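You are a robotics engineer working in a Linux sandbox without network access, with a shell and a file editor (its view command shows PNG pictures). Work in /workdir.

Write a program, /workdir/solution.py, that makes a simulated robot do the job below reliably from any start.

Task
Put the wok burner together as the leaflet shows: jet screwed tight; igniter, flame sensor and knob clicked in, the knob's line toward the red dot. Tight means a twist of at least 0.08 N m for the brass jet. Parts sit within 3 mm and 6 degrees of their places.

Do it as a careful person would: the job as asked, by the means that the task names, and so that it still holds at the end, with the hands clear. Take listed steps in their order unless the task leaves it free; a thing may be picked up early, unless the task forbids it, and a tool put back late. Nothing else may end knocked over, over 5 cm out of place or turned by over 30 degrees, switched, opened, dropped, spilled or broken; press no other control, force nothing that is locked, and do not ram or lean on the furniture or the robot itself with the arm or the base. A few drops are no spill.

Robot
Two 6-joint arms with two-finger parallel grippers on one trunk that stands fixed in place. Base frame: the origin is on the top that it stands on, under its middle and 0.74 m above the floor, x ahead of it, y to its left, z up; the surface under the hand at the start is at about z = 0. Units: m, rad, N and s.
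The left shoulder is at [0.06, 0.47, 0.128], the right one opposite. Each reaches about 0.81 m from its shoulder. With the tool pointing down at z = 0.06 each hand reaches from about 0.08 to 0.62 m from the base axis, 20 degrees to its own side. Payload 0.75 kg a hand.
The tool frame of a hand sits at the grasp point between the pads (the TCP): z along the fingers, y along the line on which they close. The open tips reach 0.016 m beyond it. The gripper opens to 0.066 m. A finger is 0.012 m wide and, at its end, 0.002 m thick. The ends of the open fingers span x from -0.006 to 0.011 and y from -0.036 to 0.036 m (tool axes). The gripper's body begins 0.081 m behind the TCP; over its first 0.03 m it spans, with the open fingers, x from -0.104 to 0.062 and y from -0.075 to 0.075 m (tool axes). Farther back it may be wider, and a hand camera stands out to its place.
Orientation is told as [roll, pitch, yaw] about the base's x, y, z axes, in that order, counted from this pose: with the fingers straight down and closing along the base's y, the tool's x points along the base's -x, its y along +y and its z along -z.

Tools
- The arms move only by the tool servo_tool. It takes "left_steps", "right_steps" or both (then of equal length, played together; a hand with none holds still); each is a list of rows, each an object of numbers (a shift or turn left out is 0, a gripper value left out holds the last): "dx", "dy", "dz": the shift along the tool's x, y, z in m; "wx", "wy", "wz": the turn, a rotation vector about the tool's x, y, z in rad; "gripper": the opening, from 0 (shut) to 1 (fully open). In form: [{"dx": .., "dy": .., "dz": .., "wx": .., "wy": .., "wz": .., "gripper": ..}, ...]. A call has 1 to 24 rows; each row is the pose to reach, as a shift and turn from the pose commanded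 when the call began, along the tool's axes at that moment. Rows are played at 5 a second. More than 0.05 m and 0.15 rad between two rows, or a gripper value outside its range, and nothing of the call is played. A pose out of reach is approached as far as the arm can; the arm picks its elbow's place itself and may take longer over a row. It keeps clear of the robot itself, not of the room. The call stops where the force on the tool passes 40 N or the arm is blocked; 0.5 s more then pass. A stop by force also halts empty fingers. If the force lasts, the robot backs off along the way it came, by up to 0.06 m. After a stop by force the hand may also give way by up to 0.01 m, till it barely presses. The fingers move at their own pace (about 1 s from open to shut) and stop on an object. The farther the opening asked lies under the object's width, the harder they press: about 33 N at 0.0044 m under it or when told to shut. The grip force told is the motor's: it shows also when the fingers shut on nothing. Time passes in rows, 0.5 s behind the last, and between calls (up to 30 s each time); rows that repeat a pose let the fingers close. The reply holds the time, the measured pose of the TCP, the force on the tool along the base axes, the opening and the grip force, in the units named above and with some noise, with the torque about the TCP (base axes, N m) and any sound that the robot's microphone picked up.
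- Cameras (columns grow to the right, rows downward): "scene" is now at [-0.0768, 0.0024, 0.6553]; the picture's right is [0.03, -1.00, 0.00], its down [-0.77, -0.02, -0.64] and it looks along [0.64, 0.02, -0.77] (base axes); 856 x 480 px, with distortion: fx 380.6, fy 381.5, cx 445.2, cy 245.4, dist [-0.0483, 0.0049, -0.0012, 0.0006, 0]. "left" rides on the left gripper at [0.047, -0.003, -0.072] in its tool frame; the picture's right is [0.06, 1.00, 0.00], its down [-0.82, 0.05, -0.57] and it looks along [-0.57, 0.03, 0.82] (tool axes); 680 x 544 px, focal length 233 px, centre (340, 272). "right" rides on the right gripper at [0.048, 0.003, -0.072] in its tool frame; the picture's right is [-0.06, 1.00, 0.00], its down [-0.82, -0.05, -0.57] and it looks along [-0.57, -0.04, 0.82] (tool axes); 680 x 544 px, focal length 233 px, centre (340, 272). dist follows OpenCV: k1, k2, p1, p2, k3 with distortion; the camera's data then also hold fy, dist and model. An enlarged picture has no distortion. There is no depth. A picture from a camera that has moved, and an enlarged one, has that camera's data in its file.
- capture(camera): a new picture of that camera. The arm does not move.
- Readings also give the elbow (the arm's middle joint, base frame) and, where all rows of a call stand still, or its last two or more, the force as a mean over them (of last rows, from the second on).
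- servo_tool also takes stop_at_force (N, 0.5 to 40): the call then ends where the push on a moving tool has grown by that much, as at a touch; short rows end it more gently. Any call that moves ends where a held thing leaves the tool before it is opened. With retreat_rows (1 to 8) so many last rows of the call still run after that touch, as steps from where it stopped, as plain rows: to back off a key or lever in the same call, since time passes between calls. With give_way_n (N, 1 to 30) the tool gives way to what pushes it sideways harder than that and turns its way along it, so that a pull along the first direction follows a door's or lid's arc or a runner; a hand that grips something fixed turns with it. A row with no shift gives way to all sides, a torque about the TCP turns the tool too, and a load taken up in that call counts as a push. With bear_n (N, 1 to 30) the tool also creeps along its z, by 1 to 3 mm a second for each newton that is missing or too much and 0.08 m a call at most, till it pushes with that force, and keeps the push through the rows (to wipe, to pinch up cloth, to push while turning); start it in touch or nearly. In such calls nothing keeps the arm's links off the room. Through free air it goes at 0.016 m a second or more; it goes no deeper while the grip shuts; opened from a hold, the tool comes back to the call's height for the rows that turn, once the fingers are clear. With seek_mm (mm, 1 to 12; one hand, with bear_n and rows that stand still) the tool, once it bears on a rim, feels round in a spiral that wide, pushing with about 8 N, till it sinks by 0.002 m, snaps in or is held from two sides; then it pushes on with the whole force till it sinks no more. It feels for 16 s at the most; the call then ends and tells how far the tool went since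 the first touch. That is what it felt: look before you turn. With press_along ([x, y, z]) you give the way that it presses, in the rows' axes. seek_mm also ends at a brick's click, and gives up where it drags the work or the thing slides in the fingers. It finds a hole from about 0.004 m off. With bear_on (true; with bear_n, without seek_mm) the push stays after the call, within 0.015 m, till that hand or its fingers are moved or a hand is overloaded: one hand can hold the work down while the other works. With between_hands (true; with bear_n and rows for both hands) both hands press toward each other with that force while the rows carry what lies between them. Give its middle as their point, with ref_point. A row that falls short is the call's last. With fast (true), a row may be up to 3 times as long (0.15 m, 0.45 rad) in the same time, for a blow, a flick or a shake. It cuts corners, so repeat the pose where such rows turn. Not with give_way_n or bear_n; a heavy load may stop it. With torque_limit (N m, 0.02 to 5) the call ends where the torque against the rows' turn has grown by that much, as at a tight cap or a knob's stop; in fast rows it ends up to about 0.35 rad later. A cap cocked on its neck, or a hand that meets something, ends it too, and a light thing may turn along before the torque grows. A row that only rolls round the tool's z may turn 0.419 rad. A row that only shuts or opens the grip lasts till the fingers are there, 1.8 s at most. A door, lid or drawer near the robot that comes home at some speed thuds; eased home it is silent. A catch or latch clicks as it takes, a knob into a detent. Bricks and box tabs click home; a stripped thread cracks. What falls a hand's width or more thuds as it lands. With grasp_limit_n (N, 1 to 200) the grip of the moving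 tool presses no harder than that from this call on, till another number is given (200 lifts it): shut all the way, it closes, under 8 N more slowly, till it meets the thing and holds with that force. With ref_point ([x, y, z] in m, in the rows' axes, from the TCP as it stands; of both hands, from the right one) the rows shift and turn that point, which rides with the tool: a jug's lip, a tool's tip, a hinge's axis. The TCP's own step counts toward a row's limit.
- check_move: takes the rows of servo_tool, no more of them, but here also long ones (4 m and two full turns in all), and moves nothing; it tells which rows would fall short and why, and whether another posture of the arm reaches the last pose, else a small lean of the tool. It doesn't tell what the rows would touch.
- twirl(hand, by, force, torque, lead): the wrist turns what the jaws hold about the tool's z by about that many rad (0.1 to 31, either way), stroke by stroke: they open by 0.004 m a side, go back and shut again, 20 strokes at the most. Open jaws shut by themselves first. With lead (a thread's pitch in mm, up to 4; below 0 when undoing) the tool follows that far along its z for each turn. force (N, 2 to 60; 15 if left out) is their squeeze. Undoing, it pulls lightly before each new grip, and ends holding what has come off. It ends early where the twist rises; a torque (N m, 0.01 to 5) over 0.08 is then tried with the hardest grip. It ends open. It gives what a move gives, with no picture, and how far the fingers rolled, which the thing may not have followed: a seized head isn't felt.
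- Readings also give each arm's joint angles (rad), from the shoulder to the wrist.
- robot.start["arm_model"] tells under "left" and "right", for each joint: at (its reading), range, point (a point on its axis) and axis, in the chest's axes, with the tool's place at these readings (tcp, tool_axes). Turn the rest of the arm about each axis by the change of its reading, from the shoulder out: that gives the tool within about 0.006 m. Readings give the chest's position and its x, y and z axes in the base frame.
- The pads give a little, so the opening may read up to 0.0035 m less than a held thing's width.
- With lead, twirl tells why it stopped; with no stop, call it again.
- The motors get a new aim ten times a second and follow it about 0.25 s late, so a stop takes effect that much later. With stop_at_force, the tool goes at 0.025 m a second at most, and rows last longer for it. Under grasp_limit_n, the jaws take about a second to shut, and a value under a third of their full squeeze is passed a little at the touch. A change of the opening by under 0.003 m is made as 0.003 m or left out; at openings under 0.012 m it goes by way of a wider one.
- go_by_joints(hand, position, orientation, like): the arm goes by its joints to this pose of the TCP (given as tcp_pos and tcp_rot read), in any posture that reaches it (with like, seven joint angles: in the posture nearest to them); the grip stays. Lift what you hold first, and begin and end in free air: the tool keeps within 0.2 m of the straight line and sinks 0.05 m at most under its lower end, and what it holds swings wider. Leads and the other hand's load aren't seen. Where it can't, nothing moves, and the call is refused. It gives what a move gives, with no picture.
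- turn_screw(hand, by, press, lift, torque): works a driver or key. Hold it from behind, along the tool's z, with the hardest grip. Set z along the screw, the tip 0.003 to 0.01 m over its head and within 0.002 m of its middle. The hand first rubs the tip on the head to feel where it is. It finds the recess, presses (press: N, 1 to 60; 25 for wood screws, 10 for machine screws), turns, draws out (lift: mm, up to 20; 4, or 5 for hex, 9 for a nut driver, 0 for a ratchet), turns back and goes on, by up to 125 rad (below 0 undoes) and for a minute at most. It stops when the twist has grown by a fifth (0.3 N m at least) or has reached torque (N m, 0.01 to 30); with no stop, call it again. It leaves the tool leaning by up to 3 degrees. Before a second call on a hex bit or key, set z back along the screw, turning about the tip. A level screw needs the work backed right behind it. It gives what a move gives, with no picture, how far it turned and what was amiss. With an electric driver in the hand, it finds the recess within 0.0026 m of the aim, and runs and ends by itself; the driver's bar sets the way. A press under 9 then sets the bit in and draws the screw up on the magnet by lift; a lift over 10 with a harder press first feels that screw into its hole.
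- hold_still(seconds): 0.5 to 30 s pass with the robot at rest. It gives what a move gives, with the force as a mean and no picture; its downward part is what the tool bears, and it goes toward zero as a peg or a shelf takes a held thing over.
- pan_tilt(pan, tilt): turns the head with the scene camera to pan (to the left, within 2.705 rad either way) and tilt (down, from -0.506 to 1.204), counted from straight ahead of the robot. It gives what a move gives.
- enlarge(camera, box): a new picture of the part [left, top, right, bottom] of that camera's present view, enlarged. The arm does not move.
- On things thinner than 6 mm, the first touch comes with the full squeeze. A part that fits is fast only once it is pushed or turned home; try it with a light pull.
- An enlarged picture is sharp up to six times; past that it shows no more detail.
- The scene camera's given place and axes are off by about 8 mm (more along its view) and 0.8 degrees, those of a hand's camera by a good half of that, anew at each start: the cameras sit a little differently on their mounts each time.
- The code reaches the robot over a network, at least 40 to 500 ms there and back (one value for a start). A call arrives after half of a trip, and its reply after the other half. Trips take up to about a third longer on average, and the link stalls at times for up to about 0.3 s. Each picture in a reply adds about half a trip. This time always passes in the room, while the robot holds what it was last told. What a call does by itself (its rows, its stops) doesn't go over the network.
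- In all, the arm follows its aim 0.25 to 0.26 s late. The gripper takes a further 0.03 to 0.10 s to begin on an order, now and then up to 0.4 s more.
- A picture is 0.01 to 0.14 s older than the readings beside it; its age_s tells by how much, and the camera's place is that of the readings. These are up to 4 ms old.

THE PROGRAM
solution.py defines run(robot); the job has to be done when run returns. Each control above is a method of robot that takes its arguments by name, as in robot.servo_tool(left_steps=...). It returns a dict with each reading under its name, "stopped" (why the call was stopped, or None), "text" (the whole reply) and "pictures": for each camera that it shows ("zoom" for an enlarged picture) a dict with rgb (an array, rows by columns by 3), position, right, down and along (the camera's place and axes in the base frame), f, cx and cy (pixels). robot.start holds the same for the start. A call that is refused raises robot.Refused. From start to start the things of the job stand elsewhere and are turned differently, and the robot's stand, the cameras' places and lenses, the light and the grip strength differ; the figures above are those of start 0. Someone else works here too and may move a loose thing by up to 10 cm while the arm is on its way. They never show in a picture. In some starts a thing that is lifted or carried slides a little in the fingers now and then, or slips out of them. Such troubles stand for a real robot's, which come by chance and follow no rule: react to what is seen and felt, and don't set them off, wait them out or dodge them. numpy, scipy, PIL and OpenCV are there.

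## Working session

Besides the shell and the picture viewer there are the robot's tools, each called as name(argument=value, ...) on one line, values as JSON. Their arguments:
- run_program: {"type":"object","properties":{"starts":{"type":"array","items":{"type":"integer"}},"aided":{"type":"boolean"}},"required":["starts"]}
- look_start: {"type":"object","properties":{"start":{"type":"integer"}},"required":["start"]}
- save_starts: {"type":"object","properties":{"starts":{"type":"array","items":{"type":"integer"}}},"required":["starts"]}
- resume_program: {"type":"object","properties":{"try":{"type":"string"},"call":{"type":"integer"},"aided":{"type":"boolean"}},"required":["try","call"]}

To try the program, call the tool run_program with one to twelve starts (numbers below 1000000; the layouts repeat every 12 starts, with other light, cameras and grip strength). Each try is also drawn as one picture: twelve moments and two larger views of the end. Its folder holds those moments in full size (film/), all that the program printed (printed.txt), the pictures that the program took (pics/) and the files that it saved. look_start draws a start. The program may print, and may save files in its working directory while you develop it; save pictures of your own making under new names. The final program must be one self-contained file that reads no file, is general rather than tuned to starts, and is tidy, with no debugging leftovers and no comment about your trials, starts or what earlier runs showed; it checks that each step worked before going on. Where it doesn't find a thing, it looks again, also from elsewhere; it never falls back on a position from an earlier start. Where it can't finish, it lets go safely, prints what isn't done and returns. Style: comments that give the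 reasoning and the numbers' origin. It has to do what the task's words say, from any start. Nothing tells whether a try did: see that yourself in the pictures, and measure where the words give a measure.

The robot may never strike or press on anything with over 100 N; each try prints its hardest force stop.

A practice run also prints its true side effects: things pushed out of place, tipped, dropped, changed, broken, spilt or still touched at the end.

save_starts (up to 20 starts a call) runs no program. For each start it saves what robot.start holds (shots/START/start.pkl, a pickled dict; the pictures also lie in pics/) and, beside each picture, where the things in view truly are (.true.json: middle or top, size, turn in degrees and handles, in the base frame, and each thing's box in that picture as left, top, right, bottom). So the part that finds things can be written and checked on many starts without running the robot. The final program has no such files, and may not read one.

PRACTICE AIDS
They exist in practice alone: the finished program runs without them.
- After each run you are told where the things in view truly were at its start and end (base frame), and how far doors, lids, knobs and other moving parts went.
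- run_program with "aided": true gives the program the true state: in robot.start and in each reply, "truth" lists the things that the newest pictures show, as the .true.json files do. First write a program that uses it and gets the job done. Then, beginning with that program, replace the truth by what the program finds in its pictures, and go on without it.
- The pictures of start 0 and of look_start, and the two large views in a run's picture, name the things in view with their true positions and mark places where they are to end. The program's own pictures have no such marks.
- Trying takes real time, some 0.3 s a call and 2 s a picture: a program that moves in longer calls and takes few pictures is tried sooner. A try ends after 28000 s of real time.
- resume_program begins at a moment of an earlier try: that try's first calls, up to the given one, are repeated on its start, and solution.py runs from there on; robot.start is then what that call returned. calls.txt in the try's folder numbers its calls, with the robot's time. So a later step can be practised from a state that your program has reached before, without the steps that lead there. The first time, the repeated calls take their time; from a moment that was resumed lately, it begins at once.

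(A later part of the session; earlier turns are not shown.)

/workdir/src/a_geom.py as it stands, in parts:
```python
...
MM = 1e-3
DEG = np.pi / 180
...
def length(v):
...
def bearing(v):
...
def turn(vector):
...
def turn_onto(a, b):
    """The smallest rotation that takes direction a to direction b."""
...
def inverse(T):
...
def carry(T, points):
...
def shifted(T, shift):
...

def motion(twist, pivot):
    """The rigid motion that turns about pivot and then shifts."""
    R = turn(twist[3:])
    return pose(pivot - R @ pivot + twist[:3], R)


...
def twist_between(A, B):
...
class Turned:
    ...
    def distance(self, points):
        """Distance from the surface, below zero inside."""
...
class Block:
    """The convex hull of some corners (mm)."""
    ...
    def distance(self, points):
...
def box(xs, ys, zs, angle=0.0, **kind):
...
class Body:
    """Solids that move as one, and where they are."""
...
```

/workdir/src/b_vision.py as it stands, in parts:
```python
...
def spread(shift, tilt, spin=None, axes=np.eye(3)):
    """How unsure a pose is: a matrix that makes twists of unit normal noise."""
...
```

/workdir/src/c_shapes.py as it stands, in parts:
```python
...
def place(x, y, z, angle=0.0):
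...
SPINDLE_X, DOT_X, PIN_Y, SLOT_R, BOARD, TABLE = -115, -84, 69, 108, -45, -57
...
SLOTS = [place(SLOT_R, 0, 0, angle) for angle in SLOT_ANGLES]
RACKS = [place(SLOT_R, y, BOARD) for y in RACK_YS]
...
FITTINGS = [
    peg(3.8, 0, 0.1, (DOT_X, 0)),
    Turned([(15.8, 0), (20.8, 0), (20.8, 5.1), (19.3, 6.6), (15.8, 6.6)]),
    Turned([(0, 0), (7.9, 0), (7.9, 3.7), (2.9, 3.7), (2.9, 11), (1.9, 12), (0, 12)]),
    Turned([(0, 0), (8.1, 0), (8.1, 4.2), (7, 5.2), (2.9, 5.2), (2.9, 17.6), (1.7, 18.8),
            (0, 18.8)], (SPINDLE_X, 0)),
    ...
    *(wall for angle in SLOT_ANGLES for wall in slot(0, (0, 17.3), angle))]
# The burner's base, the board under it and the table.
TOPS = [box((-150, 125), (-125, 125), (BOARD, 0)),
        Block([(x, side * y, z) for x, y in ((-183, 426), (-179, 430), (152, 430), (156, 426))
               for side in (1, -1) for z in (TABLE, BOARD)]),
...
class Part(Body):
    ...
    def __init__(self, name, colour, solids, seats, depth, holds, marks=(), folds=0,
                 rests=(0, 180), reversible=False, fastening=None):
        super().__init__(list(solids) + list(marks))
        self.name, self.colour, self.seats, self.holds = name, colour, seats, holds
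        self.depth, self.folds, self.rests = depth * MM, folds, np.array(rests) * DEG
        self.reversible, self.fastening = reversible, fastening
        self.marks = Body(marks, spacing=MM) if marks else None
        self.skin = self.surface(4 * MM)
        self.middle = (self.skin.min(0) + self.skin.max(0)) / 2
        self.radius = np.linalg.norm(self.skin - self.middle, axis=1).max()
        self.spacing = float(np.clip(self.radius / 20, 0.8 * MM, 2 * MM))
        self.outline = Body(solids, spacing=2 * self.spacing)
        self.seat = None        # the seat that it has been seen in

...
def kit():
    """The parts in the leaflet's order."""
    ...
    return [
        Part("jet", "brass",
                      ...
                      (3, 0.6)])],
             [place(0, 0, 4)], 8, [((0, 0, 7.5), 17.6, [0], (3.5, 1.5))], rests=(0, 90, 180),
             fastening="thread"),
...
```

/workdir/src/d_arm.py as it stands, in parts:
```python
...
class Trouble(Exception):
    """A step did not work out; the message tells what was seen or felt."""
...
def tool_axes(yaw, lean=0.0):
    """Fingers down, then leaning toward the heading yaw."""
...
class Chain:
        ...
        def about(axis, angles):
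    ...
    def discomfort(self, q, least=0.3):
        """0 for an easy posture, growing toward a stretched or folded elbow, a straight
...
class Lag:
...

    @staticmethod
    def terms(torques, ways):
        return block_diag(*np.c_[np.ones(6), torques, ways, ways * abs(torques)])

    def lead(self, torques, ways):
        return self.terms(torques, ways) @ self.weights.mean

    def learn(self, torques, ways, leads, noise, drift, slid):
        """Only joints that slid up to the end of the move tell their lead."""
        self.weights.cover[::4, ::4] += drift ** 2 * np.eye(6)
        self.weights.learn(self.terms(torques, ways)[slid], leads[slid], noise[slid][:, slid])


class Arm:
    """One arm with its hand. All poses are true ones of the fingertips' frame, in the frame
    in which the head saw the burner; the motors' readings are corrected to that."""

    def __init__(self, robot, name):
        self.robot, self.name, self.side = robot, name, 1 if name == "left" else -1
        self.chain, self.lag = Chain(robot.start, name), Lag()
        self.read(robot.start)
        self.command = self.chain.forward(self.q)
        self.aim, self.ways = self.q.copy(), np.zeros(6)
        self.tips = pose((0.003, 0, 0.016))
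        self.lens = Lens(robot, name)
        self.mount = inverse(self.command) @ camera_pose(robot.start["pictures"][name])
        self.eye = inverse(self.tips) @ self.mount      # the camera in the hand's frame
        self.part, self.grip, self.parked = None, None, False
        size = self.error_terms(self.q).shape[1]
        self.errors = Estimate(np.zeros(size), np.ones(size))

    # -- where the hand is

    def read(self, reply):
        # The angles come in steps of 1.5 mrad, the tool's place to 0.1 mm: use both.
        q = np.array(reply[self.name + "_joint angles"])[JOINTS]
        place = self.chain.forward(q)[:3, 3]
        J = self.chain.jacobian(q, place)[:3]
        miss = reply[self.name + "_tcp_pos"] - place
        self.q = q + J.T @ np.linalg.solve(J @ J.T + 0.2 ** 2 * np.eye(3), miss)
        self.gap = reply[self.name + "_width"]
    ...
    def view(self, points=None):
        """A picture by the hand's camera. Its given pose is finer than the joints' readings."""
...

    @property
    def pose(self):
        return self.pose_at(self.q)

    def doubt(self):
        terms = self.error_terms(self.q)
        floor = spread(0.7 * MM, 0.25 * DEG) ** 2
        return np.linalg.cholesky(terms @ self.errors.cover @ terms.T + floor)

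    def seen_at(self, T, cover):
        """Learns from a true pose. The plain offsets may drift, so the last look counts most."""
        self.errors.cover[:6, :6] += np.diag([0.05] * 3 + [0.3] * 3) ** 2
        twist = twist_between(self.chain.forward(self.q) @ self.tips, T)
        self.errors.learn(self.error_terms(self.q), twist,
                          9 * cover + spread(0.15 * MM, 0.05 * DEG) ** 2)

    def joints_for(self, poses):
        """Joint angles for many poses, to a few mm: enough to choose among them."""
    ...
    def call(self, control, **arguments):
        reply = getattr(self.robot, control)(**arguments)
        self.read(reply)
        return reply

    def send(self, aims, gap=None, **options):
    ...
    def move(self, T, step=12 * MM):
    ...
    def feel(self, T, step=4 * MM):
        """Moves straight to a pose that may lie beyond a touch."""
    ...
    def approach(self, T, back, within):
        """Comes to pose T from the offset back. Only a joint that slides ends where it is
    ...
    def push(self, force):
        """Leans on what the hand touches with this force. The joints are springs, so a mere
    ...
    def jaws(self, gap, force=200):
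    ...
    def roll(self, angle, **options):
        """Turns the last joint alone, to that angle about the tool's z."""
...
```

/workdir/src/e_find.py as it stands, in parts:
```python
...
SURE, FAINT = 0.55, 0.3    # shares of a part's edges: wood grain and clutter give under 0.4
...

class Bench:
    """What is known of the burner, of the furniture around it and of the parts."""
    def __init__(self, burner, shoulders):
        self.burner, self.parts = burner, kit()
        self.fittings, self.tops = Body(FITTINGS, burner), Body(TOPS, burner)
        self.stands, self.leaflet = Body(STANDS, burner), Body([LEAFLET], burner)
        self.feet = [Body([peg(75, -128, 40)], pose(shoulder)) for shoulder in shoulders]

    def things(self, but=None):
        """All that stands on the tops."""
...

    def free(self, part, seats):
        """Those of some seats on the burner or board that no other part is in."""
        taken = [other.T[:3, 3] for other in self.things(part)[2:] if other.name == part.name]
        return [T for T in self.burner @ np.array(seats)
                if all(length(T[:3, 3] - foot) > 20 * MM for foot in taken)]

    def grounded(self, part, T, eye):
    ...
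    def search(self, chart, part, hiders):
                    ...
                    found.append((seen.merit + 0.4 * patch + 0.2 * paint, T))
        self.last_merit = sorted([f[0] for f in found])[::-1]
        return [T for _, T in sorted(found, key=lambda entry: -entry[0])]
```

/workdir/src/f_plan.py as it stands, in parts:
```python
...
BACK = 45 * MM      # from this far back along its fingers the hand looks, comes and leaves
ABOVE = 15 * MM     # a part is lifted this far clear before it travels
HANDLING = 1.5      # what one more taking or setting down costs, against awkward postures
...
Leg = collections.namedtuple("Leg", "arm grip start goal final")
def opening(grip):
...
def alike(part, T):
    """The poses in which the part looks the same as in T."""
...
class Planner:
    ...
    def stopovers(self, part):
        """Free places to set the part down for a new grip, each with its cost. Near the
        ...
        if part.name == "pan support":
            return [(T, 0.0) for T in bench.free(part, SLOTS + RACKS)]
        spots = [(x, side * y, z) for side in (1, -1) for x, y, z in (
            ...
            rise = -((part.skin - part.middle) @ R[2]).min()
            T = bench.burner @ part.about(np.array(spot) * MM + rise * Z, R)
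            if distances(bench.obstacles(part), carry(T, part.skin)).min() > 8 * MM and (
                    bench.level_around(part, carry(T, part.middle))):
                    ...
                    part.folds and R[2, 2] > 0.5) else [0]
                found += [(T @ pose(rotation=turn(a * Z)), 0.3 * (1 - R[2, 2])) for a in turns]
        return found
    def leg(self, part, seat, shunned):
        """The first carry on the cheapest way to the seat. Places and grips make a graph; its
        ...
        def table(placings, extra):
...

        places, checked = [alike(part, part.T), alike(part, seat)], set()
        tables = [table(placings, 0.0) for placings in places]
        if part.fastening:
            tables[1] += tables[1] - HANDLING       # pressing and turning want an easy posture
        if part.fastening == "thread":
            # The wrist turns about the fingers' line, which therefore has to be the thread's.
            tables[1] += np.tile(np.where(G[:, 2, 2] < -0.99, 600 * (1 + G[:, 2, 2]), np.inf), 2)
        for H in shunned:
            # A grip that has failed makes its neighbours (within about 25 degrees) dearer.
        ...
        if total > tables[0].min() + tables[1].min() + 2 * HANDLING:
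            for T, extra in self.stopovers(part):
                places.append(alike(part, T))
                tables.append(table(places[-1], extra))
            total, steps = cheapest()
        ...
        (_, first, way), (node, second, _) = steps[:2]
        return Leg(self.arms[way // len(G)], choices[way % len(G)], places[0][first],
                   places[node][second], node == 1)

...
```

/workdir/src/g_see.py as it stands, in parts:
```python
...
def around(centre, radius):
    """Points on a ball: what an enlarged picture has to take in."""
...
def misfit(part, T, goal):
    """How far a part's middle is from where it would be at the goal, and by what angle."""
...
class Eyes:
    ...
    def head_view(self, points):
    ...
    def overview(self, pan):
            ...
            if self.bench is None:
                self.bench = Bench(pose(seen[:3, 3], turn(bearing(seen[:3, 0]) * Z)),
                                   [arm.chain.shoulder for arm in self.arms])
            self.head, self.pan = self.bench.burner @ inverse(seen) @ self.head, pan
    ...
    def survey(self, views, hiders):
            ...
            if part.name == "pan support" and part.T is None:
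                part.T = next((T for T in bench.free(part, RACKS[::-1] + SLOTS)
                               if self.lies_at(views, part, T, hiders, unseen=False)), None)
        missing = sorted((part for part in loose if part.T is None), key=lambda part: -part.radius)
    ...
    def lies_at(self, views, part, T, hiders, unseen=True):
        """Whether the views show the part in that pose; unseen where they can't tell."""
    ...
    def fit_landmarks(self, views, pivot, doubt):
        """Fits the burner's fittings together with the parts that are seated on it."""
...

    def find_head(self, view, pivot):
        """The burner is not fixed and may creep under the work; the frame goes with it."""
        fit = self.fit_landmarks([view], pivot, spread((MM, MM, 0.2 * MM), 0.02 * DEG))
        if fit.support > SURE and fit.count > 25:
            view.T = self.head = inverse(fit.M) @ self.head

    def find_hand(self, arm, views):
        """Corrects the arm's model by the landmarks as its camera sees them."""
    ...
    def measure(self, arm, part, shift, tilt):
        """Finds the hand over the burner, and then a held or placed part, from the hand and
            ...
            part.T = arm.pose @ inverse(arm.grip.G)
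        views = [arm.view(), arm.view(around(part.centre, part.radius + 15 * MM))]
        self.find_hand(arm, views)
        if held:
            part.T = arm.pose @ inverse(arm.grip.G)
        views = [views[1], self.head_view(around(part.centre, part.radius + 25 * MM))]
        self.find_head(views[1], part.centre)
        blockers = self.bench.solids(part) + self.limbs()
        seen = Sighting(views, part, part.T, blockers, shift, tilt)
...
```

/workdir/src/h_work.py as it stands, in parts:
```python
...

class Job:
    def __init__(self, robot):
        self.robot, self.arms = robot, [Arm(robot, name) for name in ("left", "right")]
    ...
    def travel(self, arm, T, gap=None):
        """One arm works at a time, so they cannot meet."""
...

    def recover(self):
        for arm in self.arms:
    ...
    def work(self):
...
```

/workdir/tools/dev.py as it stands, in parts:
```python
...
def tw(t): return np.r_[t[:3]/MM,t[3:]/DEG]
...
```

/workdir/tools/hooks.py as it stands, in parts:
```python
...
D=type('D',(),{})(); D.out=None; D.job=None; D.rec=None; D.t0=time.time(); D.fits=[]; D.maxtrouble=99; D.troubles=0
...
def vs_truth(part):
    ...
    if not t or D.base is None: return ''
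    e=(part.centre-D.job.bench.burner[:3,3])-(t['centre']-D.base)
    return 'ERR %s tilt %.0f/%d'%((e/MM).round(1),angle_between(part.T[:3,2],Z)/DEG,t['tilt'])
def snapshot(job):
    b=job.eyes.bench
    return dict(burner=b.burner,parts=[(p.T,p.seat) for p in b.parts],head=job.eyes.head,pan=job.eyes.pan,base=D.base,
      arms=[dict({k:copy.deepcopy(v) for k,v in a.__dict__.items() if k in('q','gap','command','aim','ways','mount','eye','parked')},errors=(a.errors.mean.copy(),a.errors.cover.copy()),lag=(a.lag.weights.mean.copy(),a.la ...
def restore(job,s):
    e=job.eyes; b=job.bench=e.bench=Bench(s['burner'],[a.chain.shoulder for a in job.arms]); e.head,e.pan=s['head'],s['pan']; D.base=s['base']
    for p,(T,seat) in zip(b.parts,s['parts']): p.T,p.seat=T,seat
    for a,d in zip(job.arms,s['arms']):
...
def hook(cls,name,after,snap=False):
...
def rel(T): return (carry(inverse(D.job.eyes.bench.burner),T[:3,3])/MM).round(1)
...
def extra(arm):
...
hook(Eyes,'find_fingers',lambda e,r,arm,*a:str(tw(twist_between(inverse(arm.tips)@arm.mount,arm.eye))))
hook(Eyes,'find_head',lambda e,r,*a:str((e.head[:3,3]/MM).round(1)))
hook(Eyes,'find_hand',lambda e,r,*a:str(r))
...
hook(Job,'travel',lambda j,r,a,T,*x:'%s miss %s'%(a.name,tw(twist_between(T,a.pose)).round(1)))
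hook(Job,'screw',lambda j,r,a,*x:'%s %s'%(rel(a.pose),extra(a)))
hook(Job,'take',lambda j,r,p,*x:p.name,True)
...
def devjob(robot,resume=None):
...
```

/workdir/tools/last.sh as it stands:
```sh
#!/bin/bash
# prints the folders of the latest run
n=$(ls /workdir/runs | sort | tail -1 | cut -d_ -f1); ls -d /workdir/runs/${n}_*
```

```bash
cd /workdir && git init -q 2>/dev/null; printf 'runs\nshots\nstart0\n__pycache__\n' > .gitignore; git add -A >/dev/null 2>&1; git -c user.name=a -c user.email=a@b commit -qm wip; python3 - <<'E'
def sub(f,a,b,n=1):
    s=open(f).read(); assert a in s,(f,a); open(f,'w').write(s.replace(a,b) if n==0 else s.replace(a,b,n))
f='src/c_shapes.py'
sub(f,'''# The burner's base, the board under it and the table.
TOPS = [box((-150, 125), (-125, 125), (BOARD, 0)),
        Block(''','''# The burner's base; the board under it and the table.
BASE = box((-150, 125), (-125, 125), (BOARD, 0))
TOPS = [Block(''')
sub(f,'[place(0, 0, 4)], 8,','[place(0, 0, 3.6)], 8.4,')
sub(f,"# the seat that it has been seen in","# the seat that it has been seen in")
f='src/e_find.py'
sub(f,'''        self.burner, self.parts = burner, kit()
        self.fittings, self.tops = Body(FITTINGS, burner), Body(TOPS, burner)
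''','''        self.parts = kit()
        self.fittings, self.tops = Body(FITTINGS, burner), Body([BASE, *TOPS], burner)
''')
sub(f,'''    def things(self, but=None):''','''    @property
    def burner(self):
        return self.fittings.T

    def move_burner(self, T):
        """The burner stands loose on the board, and takes along what is on it."""
        M = levelled(T, self.burner[2, 3]) @ inverse(self.burner)
        for body in [self.fittings] + [part for part in self.things()[2:] if self.on_burner(part.centre)]:
            body.T = M @ body.T
        base = Block(carry(inverse(self.tops.T) @ self.burner, BASE.corners) / MM)
        self.tops = Body([base, *TOPS], self.tops.T)

    def on_burner(self, point):
        return BASE.distance(carry(inverse(self.burner), [point]) * [1, 1, 0] - MM * Z)[0] < 0

    def things(self, but=None):''')
sub(f,'''    def free(self, part, seats):
        """Those of some seats on the burner or board that no other part is in."""
        taken = [other.T[:3, 3] for other in self.things(part)[2:] if other.name == part.name]
        return [T for T in self.burner @ np.array(seats)
                if all(length(T[:3, 3] - foot) > 20 * MM for foot in taken)]
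''','''    def free(self, part, seats, racks=()):
        """Those of some seats on the burner and racks on the board that no other part is in."""
        taken = [other.T[:3, 3] for other in self.things(part)[2:] if other.name == part.name]
        places = [Place(self.stands, T) for T in racks] + [Place(self.fittings, T) for T in seats]
        return [place for place in places
                if all(length(place.T[:3, 3] - foot) > 20 * MM for foot in taken)]
''')
sub(f,'''class Bench:''','''class Place(collections.namedtuple("Place", "body local")):
    """A pose that goes along with a body."""

    @property
    def T(self):
        return self.body.T @ self.local


class Bench:''')
sub(f,'''        self.last_merit = sorted([f[0] for f in found])[::-1]
''','')
f='src/a_geom.py'
sub(f,'''def motion(twist''','''def levelled(T, height):
    return pose(np.r_[T[:2, 3], height], turn(bearing(T[:3, 0]) * Z))


def motion(twist''')
f='src/f_plan.py'
sub(f,"return [(T, 0.0) for T in bench.free(part, SLOTS + RACKS)]","return [(place, 0.0) for place in bench.free(part, SLOTS, RACKS)]")
sub(f,'''            T = bench.burner @ part.about(np.array(spot) * MM + rise * Z, R)
''','''            body = bench.stands if spot[2] else bench.fittings
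            local = part.about(np.array(spot) * MM + rise * Z, R)
            T = body.T @ local
''')
sub(f,"found += [(T @ pose(rotation=turn(a * Z)), 0.3 * (1 - R[2, 2])) for a in turns]",'''found += [(Place(body, local @ pose(rotation=turn(a * Z))), 0.3 * (1 - R[2, 2]))
                          for a in turns]''')
sub(f,'''        places, checked = [alike(part, part.T), alike(part, seat)], set()
        tables = [table(placings, 0.0) for placings in places]
        if part.fastening:
            tables[1] += tables[1] - HANDLING       # pressing and turning want an easy posture
        if part.fastening == "thread":
            # The wrist turns about the fingers' line, which therefore has to be the thread's.
            tables[1] += np.tile(np.where(G[:, 2, 2] < -0.99, 600 * (1 + G[:, 2, 2]), np.inf), 2)
''','''        places, bodies, checked = [alike(part, part.T), alike(part, seat.T)], [None, seat.body], set()
        tables = [table(placings, 0.0) for placings in places]
''')
sub(f,'''            for T, extra in self.stopovers(part):
                places.append(alike(part, T))
''','''            for stopover, extra in self.stopovers(part):
                places.append(alike(part, stopover.T))
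                bodies.append(stopover.body)
''')
sub(f,'''        return Leg(self.arms[way // len(G)], choices[way % len(G)], places[0][first],
                   places[node][second], node == 1)''','''        goal = Place(bodies[node], inverse(bodies[node].T) @ places[node][second])
        return Leg(self.arms[way // len(G)], choices[way % len(G)], places[0][first], goal, node == 1)''')
f='src/g_see.py'
sub(f,'''Bench(pose(seen[:3, 3], turn(bearing(seen[:3, 0]) * Z)),
                                   [arm''','''Bench(levelled(seen, seen[2, 3]), [arm''')
sub(f,'''                part.T = next((T for T in bench.free(part, RACKS[::-1] + SLOTS)
                               if self.lies_at(views, part, T, hiders, unseen=False)), None)''','''                part.T = next((place.T for place in bench.free(part, SLOTS, RACKS[::-1])
                               if self.lies_at(views, part, place.T, hiders, unseen=False)), None)''')
sub(f,'''    def find_head(self, view, pivot):
        """The burner is not fixed and may creep under the work; the frame goes with it."""
        fit = self.fit_landmarks([view], pivot, spread((MM, MM, 0.2 * MM), 0.02 * DEG))
        if fit.support > SURE and fit.count > 25:
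            view.T = self.head = inverse(fit.M) @ self.head
''','''    def track_burner(self, view):
        """The burner creeps by a mm or two under the work."""
        burner = self.bench.burner
        fit = self.fit_landmarks([view], burner[:3, 3],
                                 spread((1.5 * MM, 1.5 * MM, 0.01 * MM), 0.002 * DEG, 0.5 * DEG))
        if fit.support > 0.45 and fit.count > 60:
            self.bench.move_burner(fit.M @ burner)
''')
sub(f,'''        views = [arm.view(), arm.view(around(part.centre, part.radius + 15 * MM))]
        self.find_hand(arm, views)
        if held:
            part.T = arm.pose @ inverse(arm.grip.G)
        views = [views[1], self.head_view(around(part.centre, part.radius + 25 * MM))]
        self.find_head(views[1], part.centre)
''','''        wide, close = arm.view(), arm.view(around(part.centre, part.radius + 15 * MM))
        views = [close, self.head_view(around(part.centre, part.radius + 25 * MM))]
        self.track_burner(views[1])
        self.find_hand(arm, [wide, close])
        if held:
            part.T = arm.pose @ inverse(arm.grip.G)
''')
sub('src/d_arm.py','''        self.read(reply)
        return reply''','''        self.read(reply)
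        self.clicked |= "click" in reply["text"]
        return reply''')
sub('src/d_arm.py','self.part, self.grip, self.parked = None, None, False','self.part, self.grip, self.parked, self.clicked = None, None, False, False')
f='src/h_work.py'
s=open(f).read()
a=s.index('    @staticmethod\n    def hand_over'); b=s.index('    def recover(self)')
s=s[:a]+'''    @staticmethod
    def hand_over(leg, height):
        """The hand's pose that has the part, as it sits in the fingers now, above its goal."""
        arm, goal = leg.arm, leg.goal.T
        if not arm.part.folds:
            R = (goal @ leg.grip.G @ inverse(arm.grip.G))[:3, :3]
            goal = pose(goal[:3, 3], turn_onto(R[:, 2], goal[:3, 2]) @ R)
        return shifted(goal @ arm.grip.G, height * Z)

    def put(self, part, leg):
        arm = leg.arm
        guided = leg.final or part.name == "pan support"
        rim = part.depth if guided else 0.0
        self.travel(arm, self.hand_over(leg, rim + ABOVE))
        self.eyes.measure(arm, part, 1.5 * MM, 3 * DEG)
        arm.clicked = False
        if guided:
            self.insert(part, leg)
        else:
            arm.move(self.hand_over(leg, 4 * MM))
            arm.feel(self.hand_over(leg, -0.5 * MM))
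        self.let_go(arm)
        if not leg.final:
            part.T = leg.goal.T
            return
        self.check(arm, part, leg.goal, SLACK if part.fastening else 0.0)
        if part.fastening == "thread":
            self.screw(part, leg.goal)
        if part.fastening == "click" and not arm.clicked:
            self.press(part, leg.goal)
        part.seat = leg.goal

    def check(self, arm, part, seat, slack=0.0):
        """Looks whether the part is in its seat, or at most slack above it."""
        self.eyes.measure(arm, part, MM, 2 * DEG)
        proud = np.clip((part.T - seat.T)[2, 3], 0, slack)
        shift, angle = misfit(part, part.T, shifted(seat.T, proud * Z))
        if shift > 2 * MM or angle > 4 * DEG:
            raise Trouble(f"the {part.name} sits {shift / MM:.1f} mm and "
                          f"{angle / DEG:.0f} degrees off its place")

    def insert(self, part, leg):
        arm = leg.arm
        for attempt in range(4):
            for _ in range(3):
                arm.approach(self.hand_over(leg, part.depth + 2.5 * MM), 5 * MM * Z,
                             (0.5 * MM, 0.5 * MM, 2 * MM))
                self.eyes.measure(arm, part, 0.7 * MM, 1.5 * DEG)
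                if length((part.T - leg.goal.T)[:2, 3]) < 0.8 * MM and (
                        misfit(part, part.T, leg.goal.T)[1] < 2 * DEG):
                    break
            arm.feel(self.hand_over(leg, -3 * MM), 3 * MM)
            proud = (arm.pose @ inverse(arm.grip.G) - leg.goal.T)[2, 3]
            if proud < (SLACK if part.fastening else 1.5 * MM):
                return
            arm.feel(self.hand_over(leg, part.depth + 7 * MM))
            self.eyes.measure(arm, part, MM, 3 * DEG)
        raise Trouble(f"the {part.name} does not go in")

    def let_go(self, arm):
        """Takes the strain off the arm, so that it does not spring, opens and backs away."""
        part, grip = arm.part, arm.grip
        arm.push(0 * Z)
        part.T = arm.pose @ inverse(grip.G)
        arm.part = arm.grip = None
        arm.jaws(max(opening(grip), arm.gap))
        arm.move(arm.pose @ pose(-BACK * Z))

    # -- fastening

    def stand_over(self, part, seat, height, gap):
        """Brings the handier arm over a part, its fingers straight down with their tips at
        that height over the seat. Gives the arm and the hand's pose in the seat's frame."""
        def hand(arm):
            return pose(seat.T[:3, 3], tool_axes(bearing(seat.T[:3, 3] - arm.chain.shoulder)))

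        arm = min(self.arms, key=lambda arm: arm.chain.discomfort(
            arm.joints_for([shifted(hand(arm), height * Z)]), 0)[0])
        self.travel(arm, shifted(hand(arm), height * Z), gap)
        self.eyes.measure(arm, part, MM, 2 * DEG)
        return arm, hand(arm)

    def screw(self, part, seat):
        """Turns the jet in with the wrist alone. The fingers slip on it at 0.12 to 0.25 N m,
        which is over the twist that is asked for and spares the thread."""
        arm, H = self.stand_over(part, seat, 28 * MM, 26 * MM)
        H = H @ pose(arm.tips[0, 3] * X)    # the wrist's axis is off the fingertips' middle
        arm.approach(shifted(H, 8.5 * MM * Z), 5 * MM * Z, (0.6 * MM, 0.6 * MM, MM))
        twists = []
        for stroke in range(9):
            arm.push(0 * Z)
            arm.roll(-STROKE)
            arm.jaws(0, 12 if stroke < 3 else 30)
            twists.append([])
            for angle in np.linspace(-STROKE, STROKE, 3 if stroke < 3 else 6)[1:]:
                arm.roll(angle)
                twists[-1].append(arm.reply[arm.name + "_torque"][2])
            arm.jaws(26 * MM)
            # The first strokes run free, and so show the joint's own friction.
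            tight = stroke > 2 and sorted(twists[-1])[-2] - np.mean(twists[:3]) > TIGHT
            if tight:
                self.eyes.measure(arm, part, MM, DEG)
                if (part.T - seat.T)[2, 3] < 0.7 * MM:
                    break
        print(twists)
        arm.roll(0)
        arm.move(shifted(arm.pose, 30 * MM * Z))
        self.check(arm, part, seat)
        if not tight:
            raise Trouble(f"the {part.name} does not get tight")

    def press(self, part, seat):
        """Presses with the fingertips, as the part would slide in a grip. They stand on the
        knob's top, or on a pin's shoulder to both sides of its electrode."""
        top = part.skin[np.hypot(*part.skin[:, :2].T) > 4 * MM, 2].max()
        arm, H = self.stand_over(part, seat, top + 25 * MM, 5.5 * MM)
        arm.approach(shifted(H, (top + 16 * MM) * Z), 5 * MM * Z, (0.6 * MM, 0.6 * MM, 2 * MM))
        arm.clicked = False
        arm.feel(shifted(H, (top - MM) * Z))
        for force in range(6, 45, 5):
            if not arm.clicked:
                arm.push(-force * Z)
        arm.push(0 * Z)
        arm.move(shifted(arm.pose, 30 * MM * Z))
        self.check(arm, part, seat)
        if not arm.clicked:
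            raise Trouble(f"the {part.name} does not click")

'''+s[b:]
s=s.replace('''class Job:
''','''SLACK = 5 * MM      # a part that is still to be fastened stands at most this far proud
STROKE = 2.6        # the wrist turns this far to both sides of its middle, rad
TIGHT = 0.08        # N m, from the task


class Job:
''')
open(f,'w').write(s)
f='tools/hooks.py'
sub(f,"hook(Eyes,'find_head',lambda e,r,*a:str((e.head[:3,3]/MM).round(1)))","hook(Eyes,'track_burner',lambda e,r,*a:str(tw(twist_between(e.bench.stands.T,e.bench.burner)).round(1)))")
sub(f,"hook(Job,'screw',lambda j,r,a,*x:'%s %s'%(rel(a.pose),extra(a)))","hook(Arm,'roll',lambda a,r,x:'%.1f tq %s gf %s %s %s'%(x,a.reply[a.name+'_torque'],a.reply[a.name+'_gripper_force'],rel(a.pose@pose(-3*MM*X)),extra(a)))")
sub(f,"dict(burner=b.burner,parts=[(p.T,p.seat) for p in b.parts]","dict(burner=b.burner,board=b.stands.T,parts=[(p.T,p.seat and p.seat.local) for p in b.parts]")
sub(f,"Bench(s['burner'],[a.chain.shoulder for a in job.arms]);","Bench(s['board'],[a.chain.shoulder for a in job.arms]); b.move_burner(s['burner']);")
sub(f,"p.T,p.seat=T,seat","p.T,p.seat=T,None if seat is None else Place(b.fittings,seat)")
sub(f,"e=(part.centre-D.job.bench.burner[:3,3])","e=(part.centre-D.job.bench.stands.T[:3,3])")
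E
cat > tools/ed.py <<'E'
def sub(f,a,b,n=1):
    f=f if '/' in f or '.' in f else __import__('glob').glob('/workdir/src/%s_*.py'%f)[0]
    s=open(f).read(); assert a in s,(f,a); open(f,'w').write(s.replace(a,b) if n==0 else s.replace(a,b,n))
def between(f,a,b,new):
    f=f if '/' in f or '.' in f else __import__('glob').glob('/workdir/src/%s_*.py'%f)[0]
    s=open(f).read(); i=s.index(a); j=s.index(b,i) if b else len(s); open(f,'w').write(s[:i]+new+s[j:])
E
cat > tools/log.sh <<'E'
#!/bin/bash
# log.sh [folder]: the log without the calibration lines
d=${1:-$(/workdir/tools/last.sh | head -1)}; cut -c1-${W:-200} $d/out.txt | grep -v "seen_at\|find_hand\|track_burner"
E
chmod +x tools/log.sh
cat > solution.py <<'E'
exec(open('/workdir/tools/dev.py').read()); exec(open('/workdir/tools/hooks.py').read())
def run(robot):
    job=devjob(robot); D.maxtrouble=2
    try: job.work()
    except Stop: pass
E
```

```text
bash: git: command not found
```

run_program(starts=[120,125,127], aided=true)

```text
start 120: the program ran to its end; ended at 168 s after 98 calls; force stops 0; side effects: none; picture: runs/015_start120/film.png
truly, at the start (base frame, m): grey mixing tube middle [0.274, 0.262, 0.017], turned -40.0 degrees; grey burner head middle [0.428, 0.256, 0.016], turned -93.0 degrees; large brass flame ring middle [0.423, 0.433, 0.01], turned 141.0 degrees; black cover ring middle [0.249, 0.425, 0.01], turned 109.0 degrees; small brass crown middle [0.303, -0.154, 0.013], turned -93.0 degrees; black centre disc middle [0.299, -0.239, 0.011], turned -93.0 degrees; black pan support arm middle [0.433, -0.15, 0.043], turned -3.0 degrees; black pan support arm middle [0.431, -0.21, 0.043], turned -3.0 degrees; black pan support arm middle [0.428, -0.27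, 0.043], turned -3.0 degrees; black pan support arm middle [0.425, -0.33, 0.043], turned -3.0 degrees; green bezel middle [0.3, -0.329, 0.014], turned -93.0 degrees; brass jet middle [0.201, -0.178, 0.012], turned -89.0 degrees; white igniter middle [0.247, -0.155, 0.01], turned -96.0 degrees; copper flame sensor middle [0.18, -0.39, 0.002], turned -96.0 degrees; black control knob middle [0.135, -0.27, 0.003], turned 133.0 degrees; steel burner base middle [0.347, 0.044, 0.036], turned -93.0 degrees
truly, at the end (base frame, m): grey mixing tube middle [0.274, 0.262, 0.017], turned -40.0 degrees; grey burner head middle [0.428, 0.256, 0.016], turned -93.0 degrees; large brass flame ring middle [0.423, 0.433, 0.01], turned 141.0 degrees; black cover ring middle [0.249, 0.425, 0.01], turned 109.0 degrees; small brass crown middle [0.303, -0.154, 0.013], turned -93.0 degrees; black centre disc middle [0.299, -0.239, 0.011], turned -93.0 degrees; black pan support arm middle [0.433, -0.15, 0.043], turned -3.0 degrees; black pan support arm middle [0.431, -0.21, 0.043], turned -3.0 degrees; black pan support arm middle [0.428, -0.27, 0.043], turned -3.0 degrees; black pan support arm middle [0.425, -0.33, 0.043], turned -3.0 degrees; green bezel middle [0.3, -0.329, 0.014], turned -93.0 degrees; brass jet middle [0.359, 0.044, 0.061], turned 14.0 degrees; white igniter middle [0.248, -0.156, 0.01], turned -69.0 degrees; copper flame sensor middle [0.18, -0.391, 0.001], turned -87.0 degrees; black control knob middle [0.135, -0.27, 0.003], turned 133.0 degrees; steel burner base middle [0.347, 0.045, 0.036], turned -93.0 degrees
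the right wrist would have to flip; trying again
the left arm was stopped: stopped in row 3 (left hand): the held thing left the tool; the commanded pose is now the measured one; trying again
the left arm was stopped: stopped in row 4 (left hand): the held thing left the tool; the commanded pose is now the measured one; trying again

start 125: the program ran to its end; ended at 206 s after 122 calls; force stops 0; side effects: none; picture: runs/015_start125/film.png
truly, at the start (base frame, m): grey mixing tube middle [0.237, 0.244, 0.02], turned 160.0 degrees; grey burner head middle [0.507, 0.25, 0.018], turned -84.0 degrees; large brass flame ring middle [0.456, 0.452, 0.013], turned -3.0 degrees; black cover ring middle [0.244, 0.378, 0.013], turned -12.0 degrees; small brass crown middle [0.336, -0.152, 0.016], turned -92.0 degrees; black centre disc middle [0.346, -0.259, 0.013], turned 132.0 degrees; black pan support arm middle [0.466, -0.148, 0.046], turned -2.0 degrees; black pan support arm middle [0.463, -0.208, 0.046], turned -2.0 degrees; black pan support arm middle [0.461, -0.268, 0.046], turned -2.0 degrees; black pan support arm middle [0.458, -0.328, 0.046], turned -2.0 degrees; green bezel middle [0.333, -0.327, 0.017], turned -92.0 degrees; brass jet middle [0.188, -0.072, 0.003], turned 153.0 degrees; white igniter middle [0.166, -0.148, 0.001], turned 30.0 degrees; copper flame sensor middle [0.184, -0.387, 0.001], turned -14.0 degrees; black control knob middle [0.144, -0.329, 0.006], turned 5.0 degrees; steel burner base middle [0.378, 0.046, 0.039], turned -92.0 degrees
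truly, at the end (base frame, m): grey mixing tube middle [0.237, 0.244, 0.02], turned 160.0 degrees; grey burner head middle [0.507, 0.25, 0.018], turned -84.0 degrees; large brass flame ring middle [0.456, 0.452, 0.013], turned -3.0 degrees; black cover ring middle [0.244, 0.378, 0.013], turned -12.0 degrees; small brass crown middle [0.336, -0.152, 0.016], turned -92.0 degrees; black centre disc middle [0.346, -0.259, 0.013], turned 132.0 degrees; black pan support arm middle [0.466, -0.148, 0.046], turned -2.0 degrees; black pan support arm middle [0.463, -0.208, 0.046], turned -2.0 degrees; black pan support arm middle [0.461, -0.268, 0.046], turned -2.0 degrees; black pan support arm middle [0.458, -0.328, 0.046], turned -2.0 degrees; green bezel middle [0.333, -0.327, 0.017], turned -92.0 degrees; brass jet middle [0.39, 0.048, 0.064], turned 120.0 degrees; white igniter middle [0.166, -0.148, 0.001], turned 30.0 degrees; copper flame sensor middle [0.184, -0.387, 0.001], turned -14.0 degrees; black control knob middle [0.144, -0.329, 0.006], turned 5.0 degrees; steel burner base middle [0.377, 0.048, 0.039], turned -92.0 degrees
the left arm was stopped: stopped in row 4 (left hand): the held thing left the tool; the commanded pose is now the measured one; trying again
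the left arm was stopped: stopped in row 4 (left hand): the held thing left the tool; the commanded pose is now the measured one; trying again
the jet seems to lie differently at each look; trying again

start 127: the program ran to its end; ended at 228 s after 184 calls; force stops 0; side effects: none; picture: runs/015_start127/film.png
truly, at the start (base frame, m): grey mixing tube middle [0.174, 0.269, 0.008], turned -121.0 degrees; grey burner head middle [0.447, 0.259, 0.019], turned -96.0 degrees; large brass flame ring middle [0.475, 0.446, 0.014], turned 164.0 degrees; black cover ring middle [0.298, 0.418, 0.013], turned 139.0 degrees; small brass crown middle [0.352, -0.369, 0.016], turned 149.0 degrees; black centre disc middle [0.295, -0.168, 0.014], turned -172.0 degrees; black pan support arm middle [0.432, -0.147, 0.046], turned -6.0 degrees; black pan support arm middle [0.426, -0.206, 0.046], turned -6.0 degrees; black pan support arm middle [0.42, -0.266, 0.046], turned -6.0 degrees; black pan support arm middle [0.414, -0.326, 0.046], turned -6.0 degrees; green bezel middle [0.289, -0.319, 0.018], turned -96.0 degrees; brass jet middle [0.148, -0.121, 0.004], turned 115.0 degrees; white igniter middle [0.272, -0.229, 0.013], turned 5.0 degrees; copper flame sensor middle [0.174, -0.278, 0.013], turned 139.0 degrees; black control knob middle [0.134, -0.221, 0.006], turned 69.0 degrees; steel burner base middle [0.355, 0.052, 0.039], turned -96.0 degrees
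truly, at the end (base frame, m): grey mixing tube middle [0.174, 0.269, 0.008], turned -121.0 degrees; grey burner head middle [0.447, 0.259, 0.019], turned -96.0 degrees; large brass flame ring middle [0.475, 0.446, 0.014], turned 164.0 degrees; black cover ring middle [0.298, 0.418, 0.013], turned 139.0 degrees; small brass crown middle [0.352, -0.369, 0.016], turned 149.0 degrees; black centre disc middle [0.295, -0.168, 0.014], turned -172.0 degrees; black pan support arm middle [0.432, -0.147, 0.046], turned -6.0 degrees; black pan support arm middle [0.426, -0.207, 0.046], turned -6.0 degrees; black pan support arm middle [0.42, -0.266, 0.046], turned -6.0 degrees; black pan support arm middle [0.414, -0.326, 0.046], turned -6.0 degrees; green bezel middle [0.289, -0.319, 0.018], turned -96.0 degrees; brass jet middle [0.368, 0.051, 0.068], turned 168.0 degrees; white igniter middle [0.272, -0.228, 0.013], turned 96.0 degrees; copper flame sensor middle [0.174, -0.278, 0.013], turned 54.0 degrees; black control knob middle [0.134, -0.221, 0.006], turned 69.0 degrees; steel burner base middle [0.355, 0.052, 0.039], turned -96.0 degrees
the left arm was stopped: stopped in row 6 (left hand): the held thing left the tool; the commanded pose is now the measured one; trying again
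the left arm was stopped: stopped in row 5 (left hand): the held thing left the tool; the commanded pose is now the measured one; trying again
the left arm was stopped: stopped in row 6 (left hand): the held thing left the tool; the commanded pose is now the measured one; trying again
```

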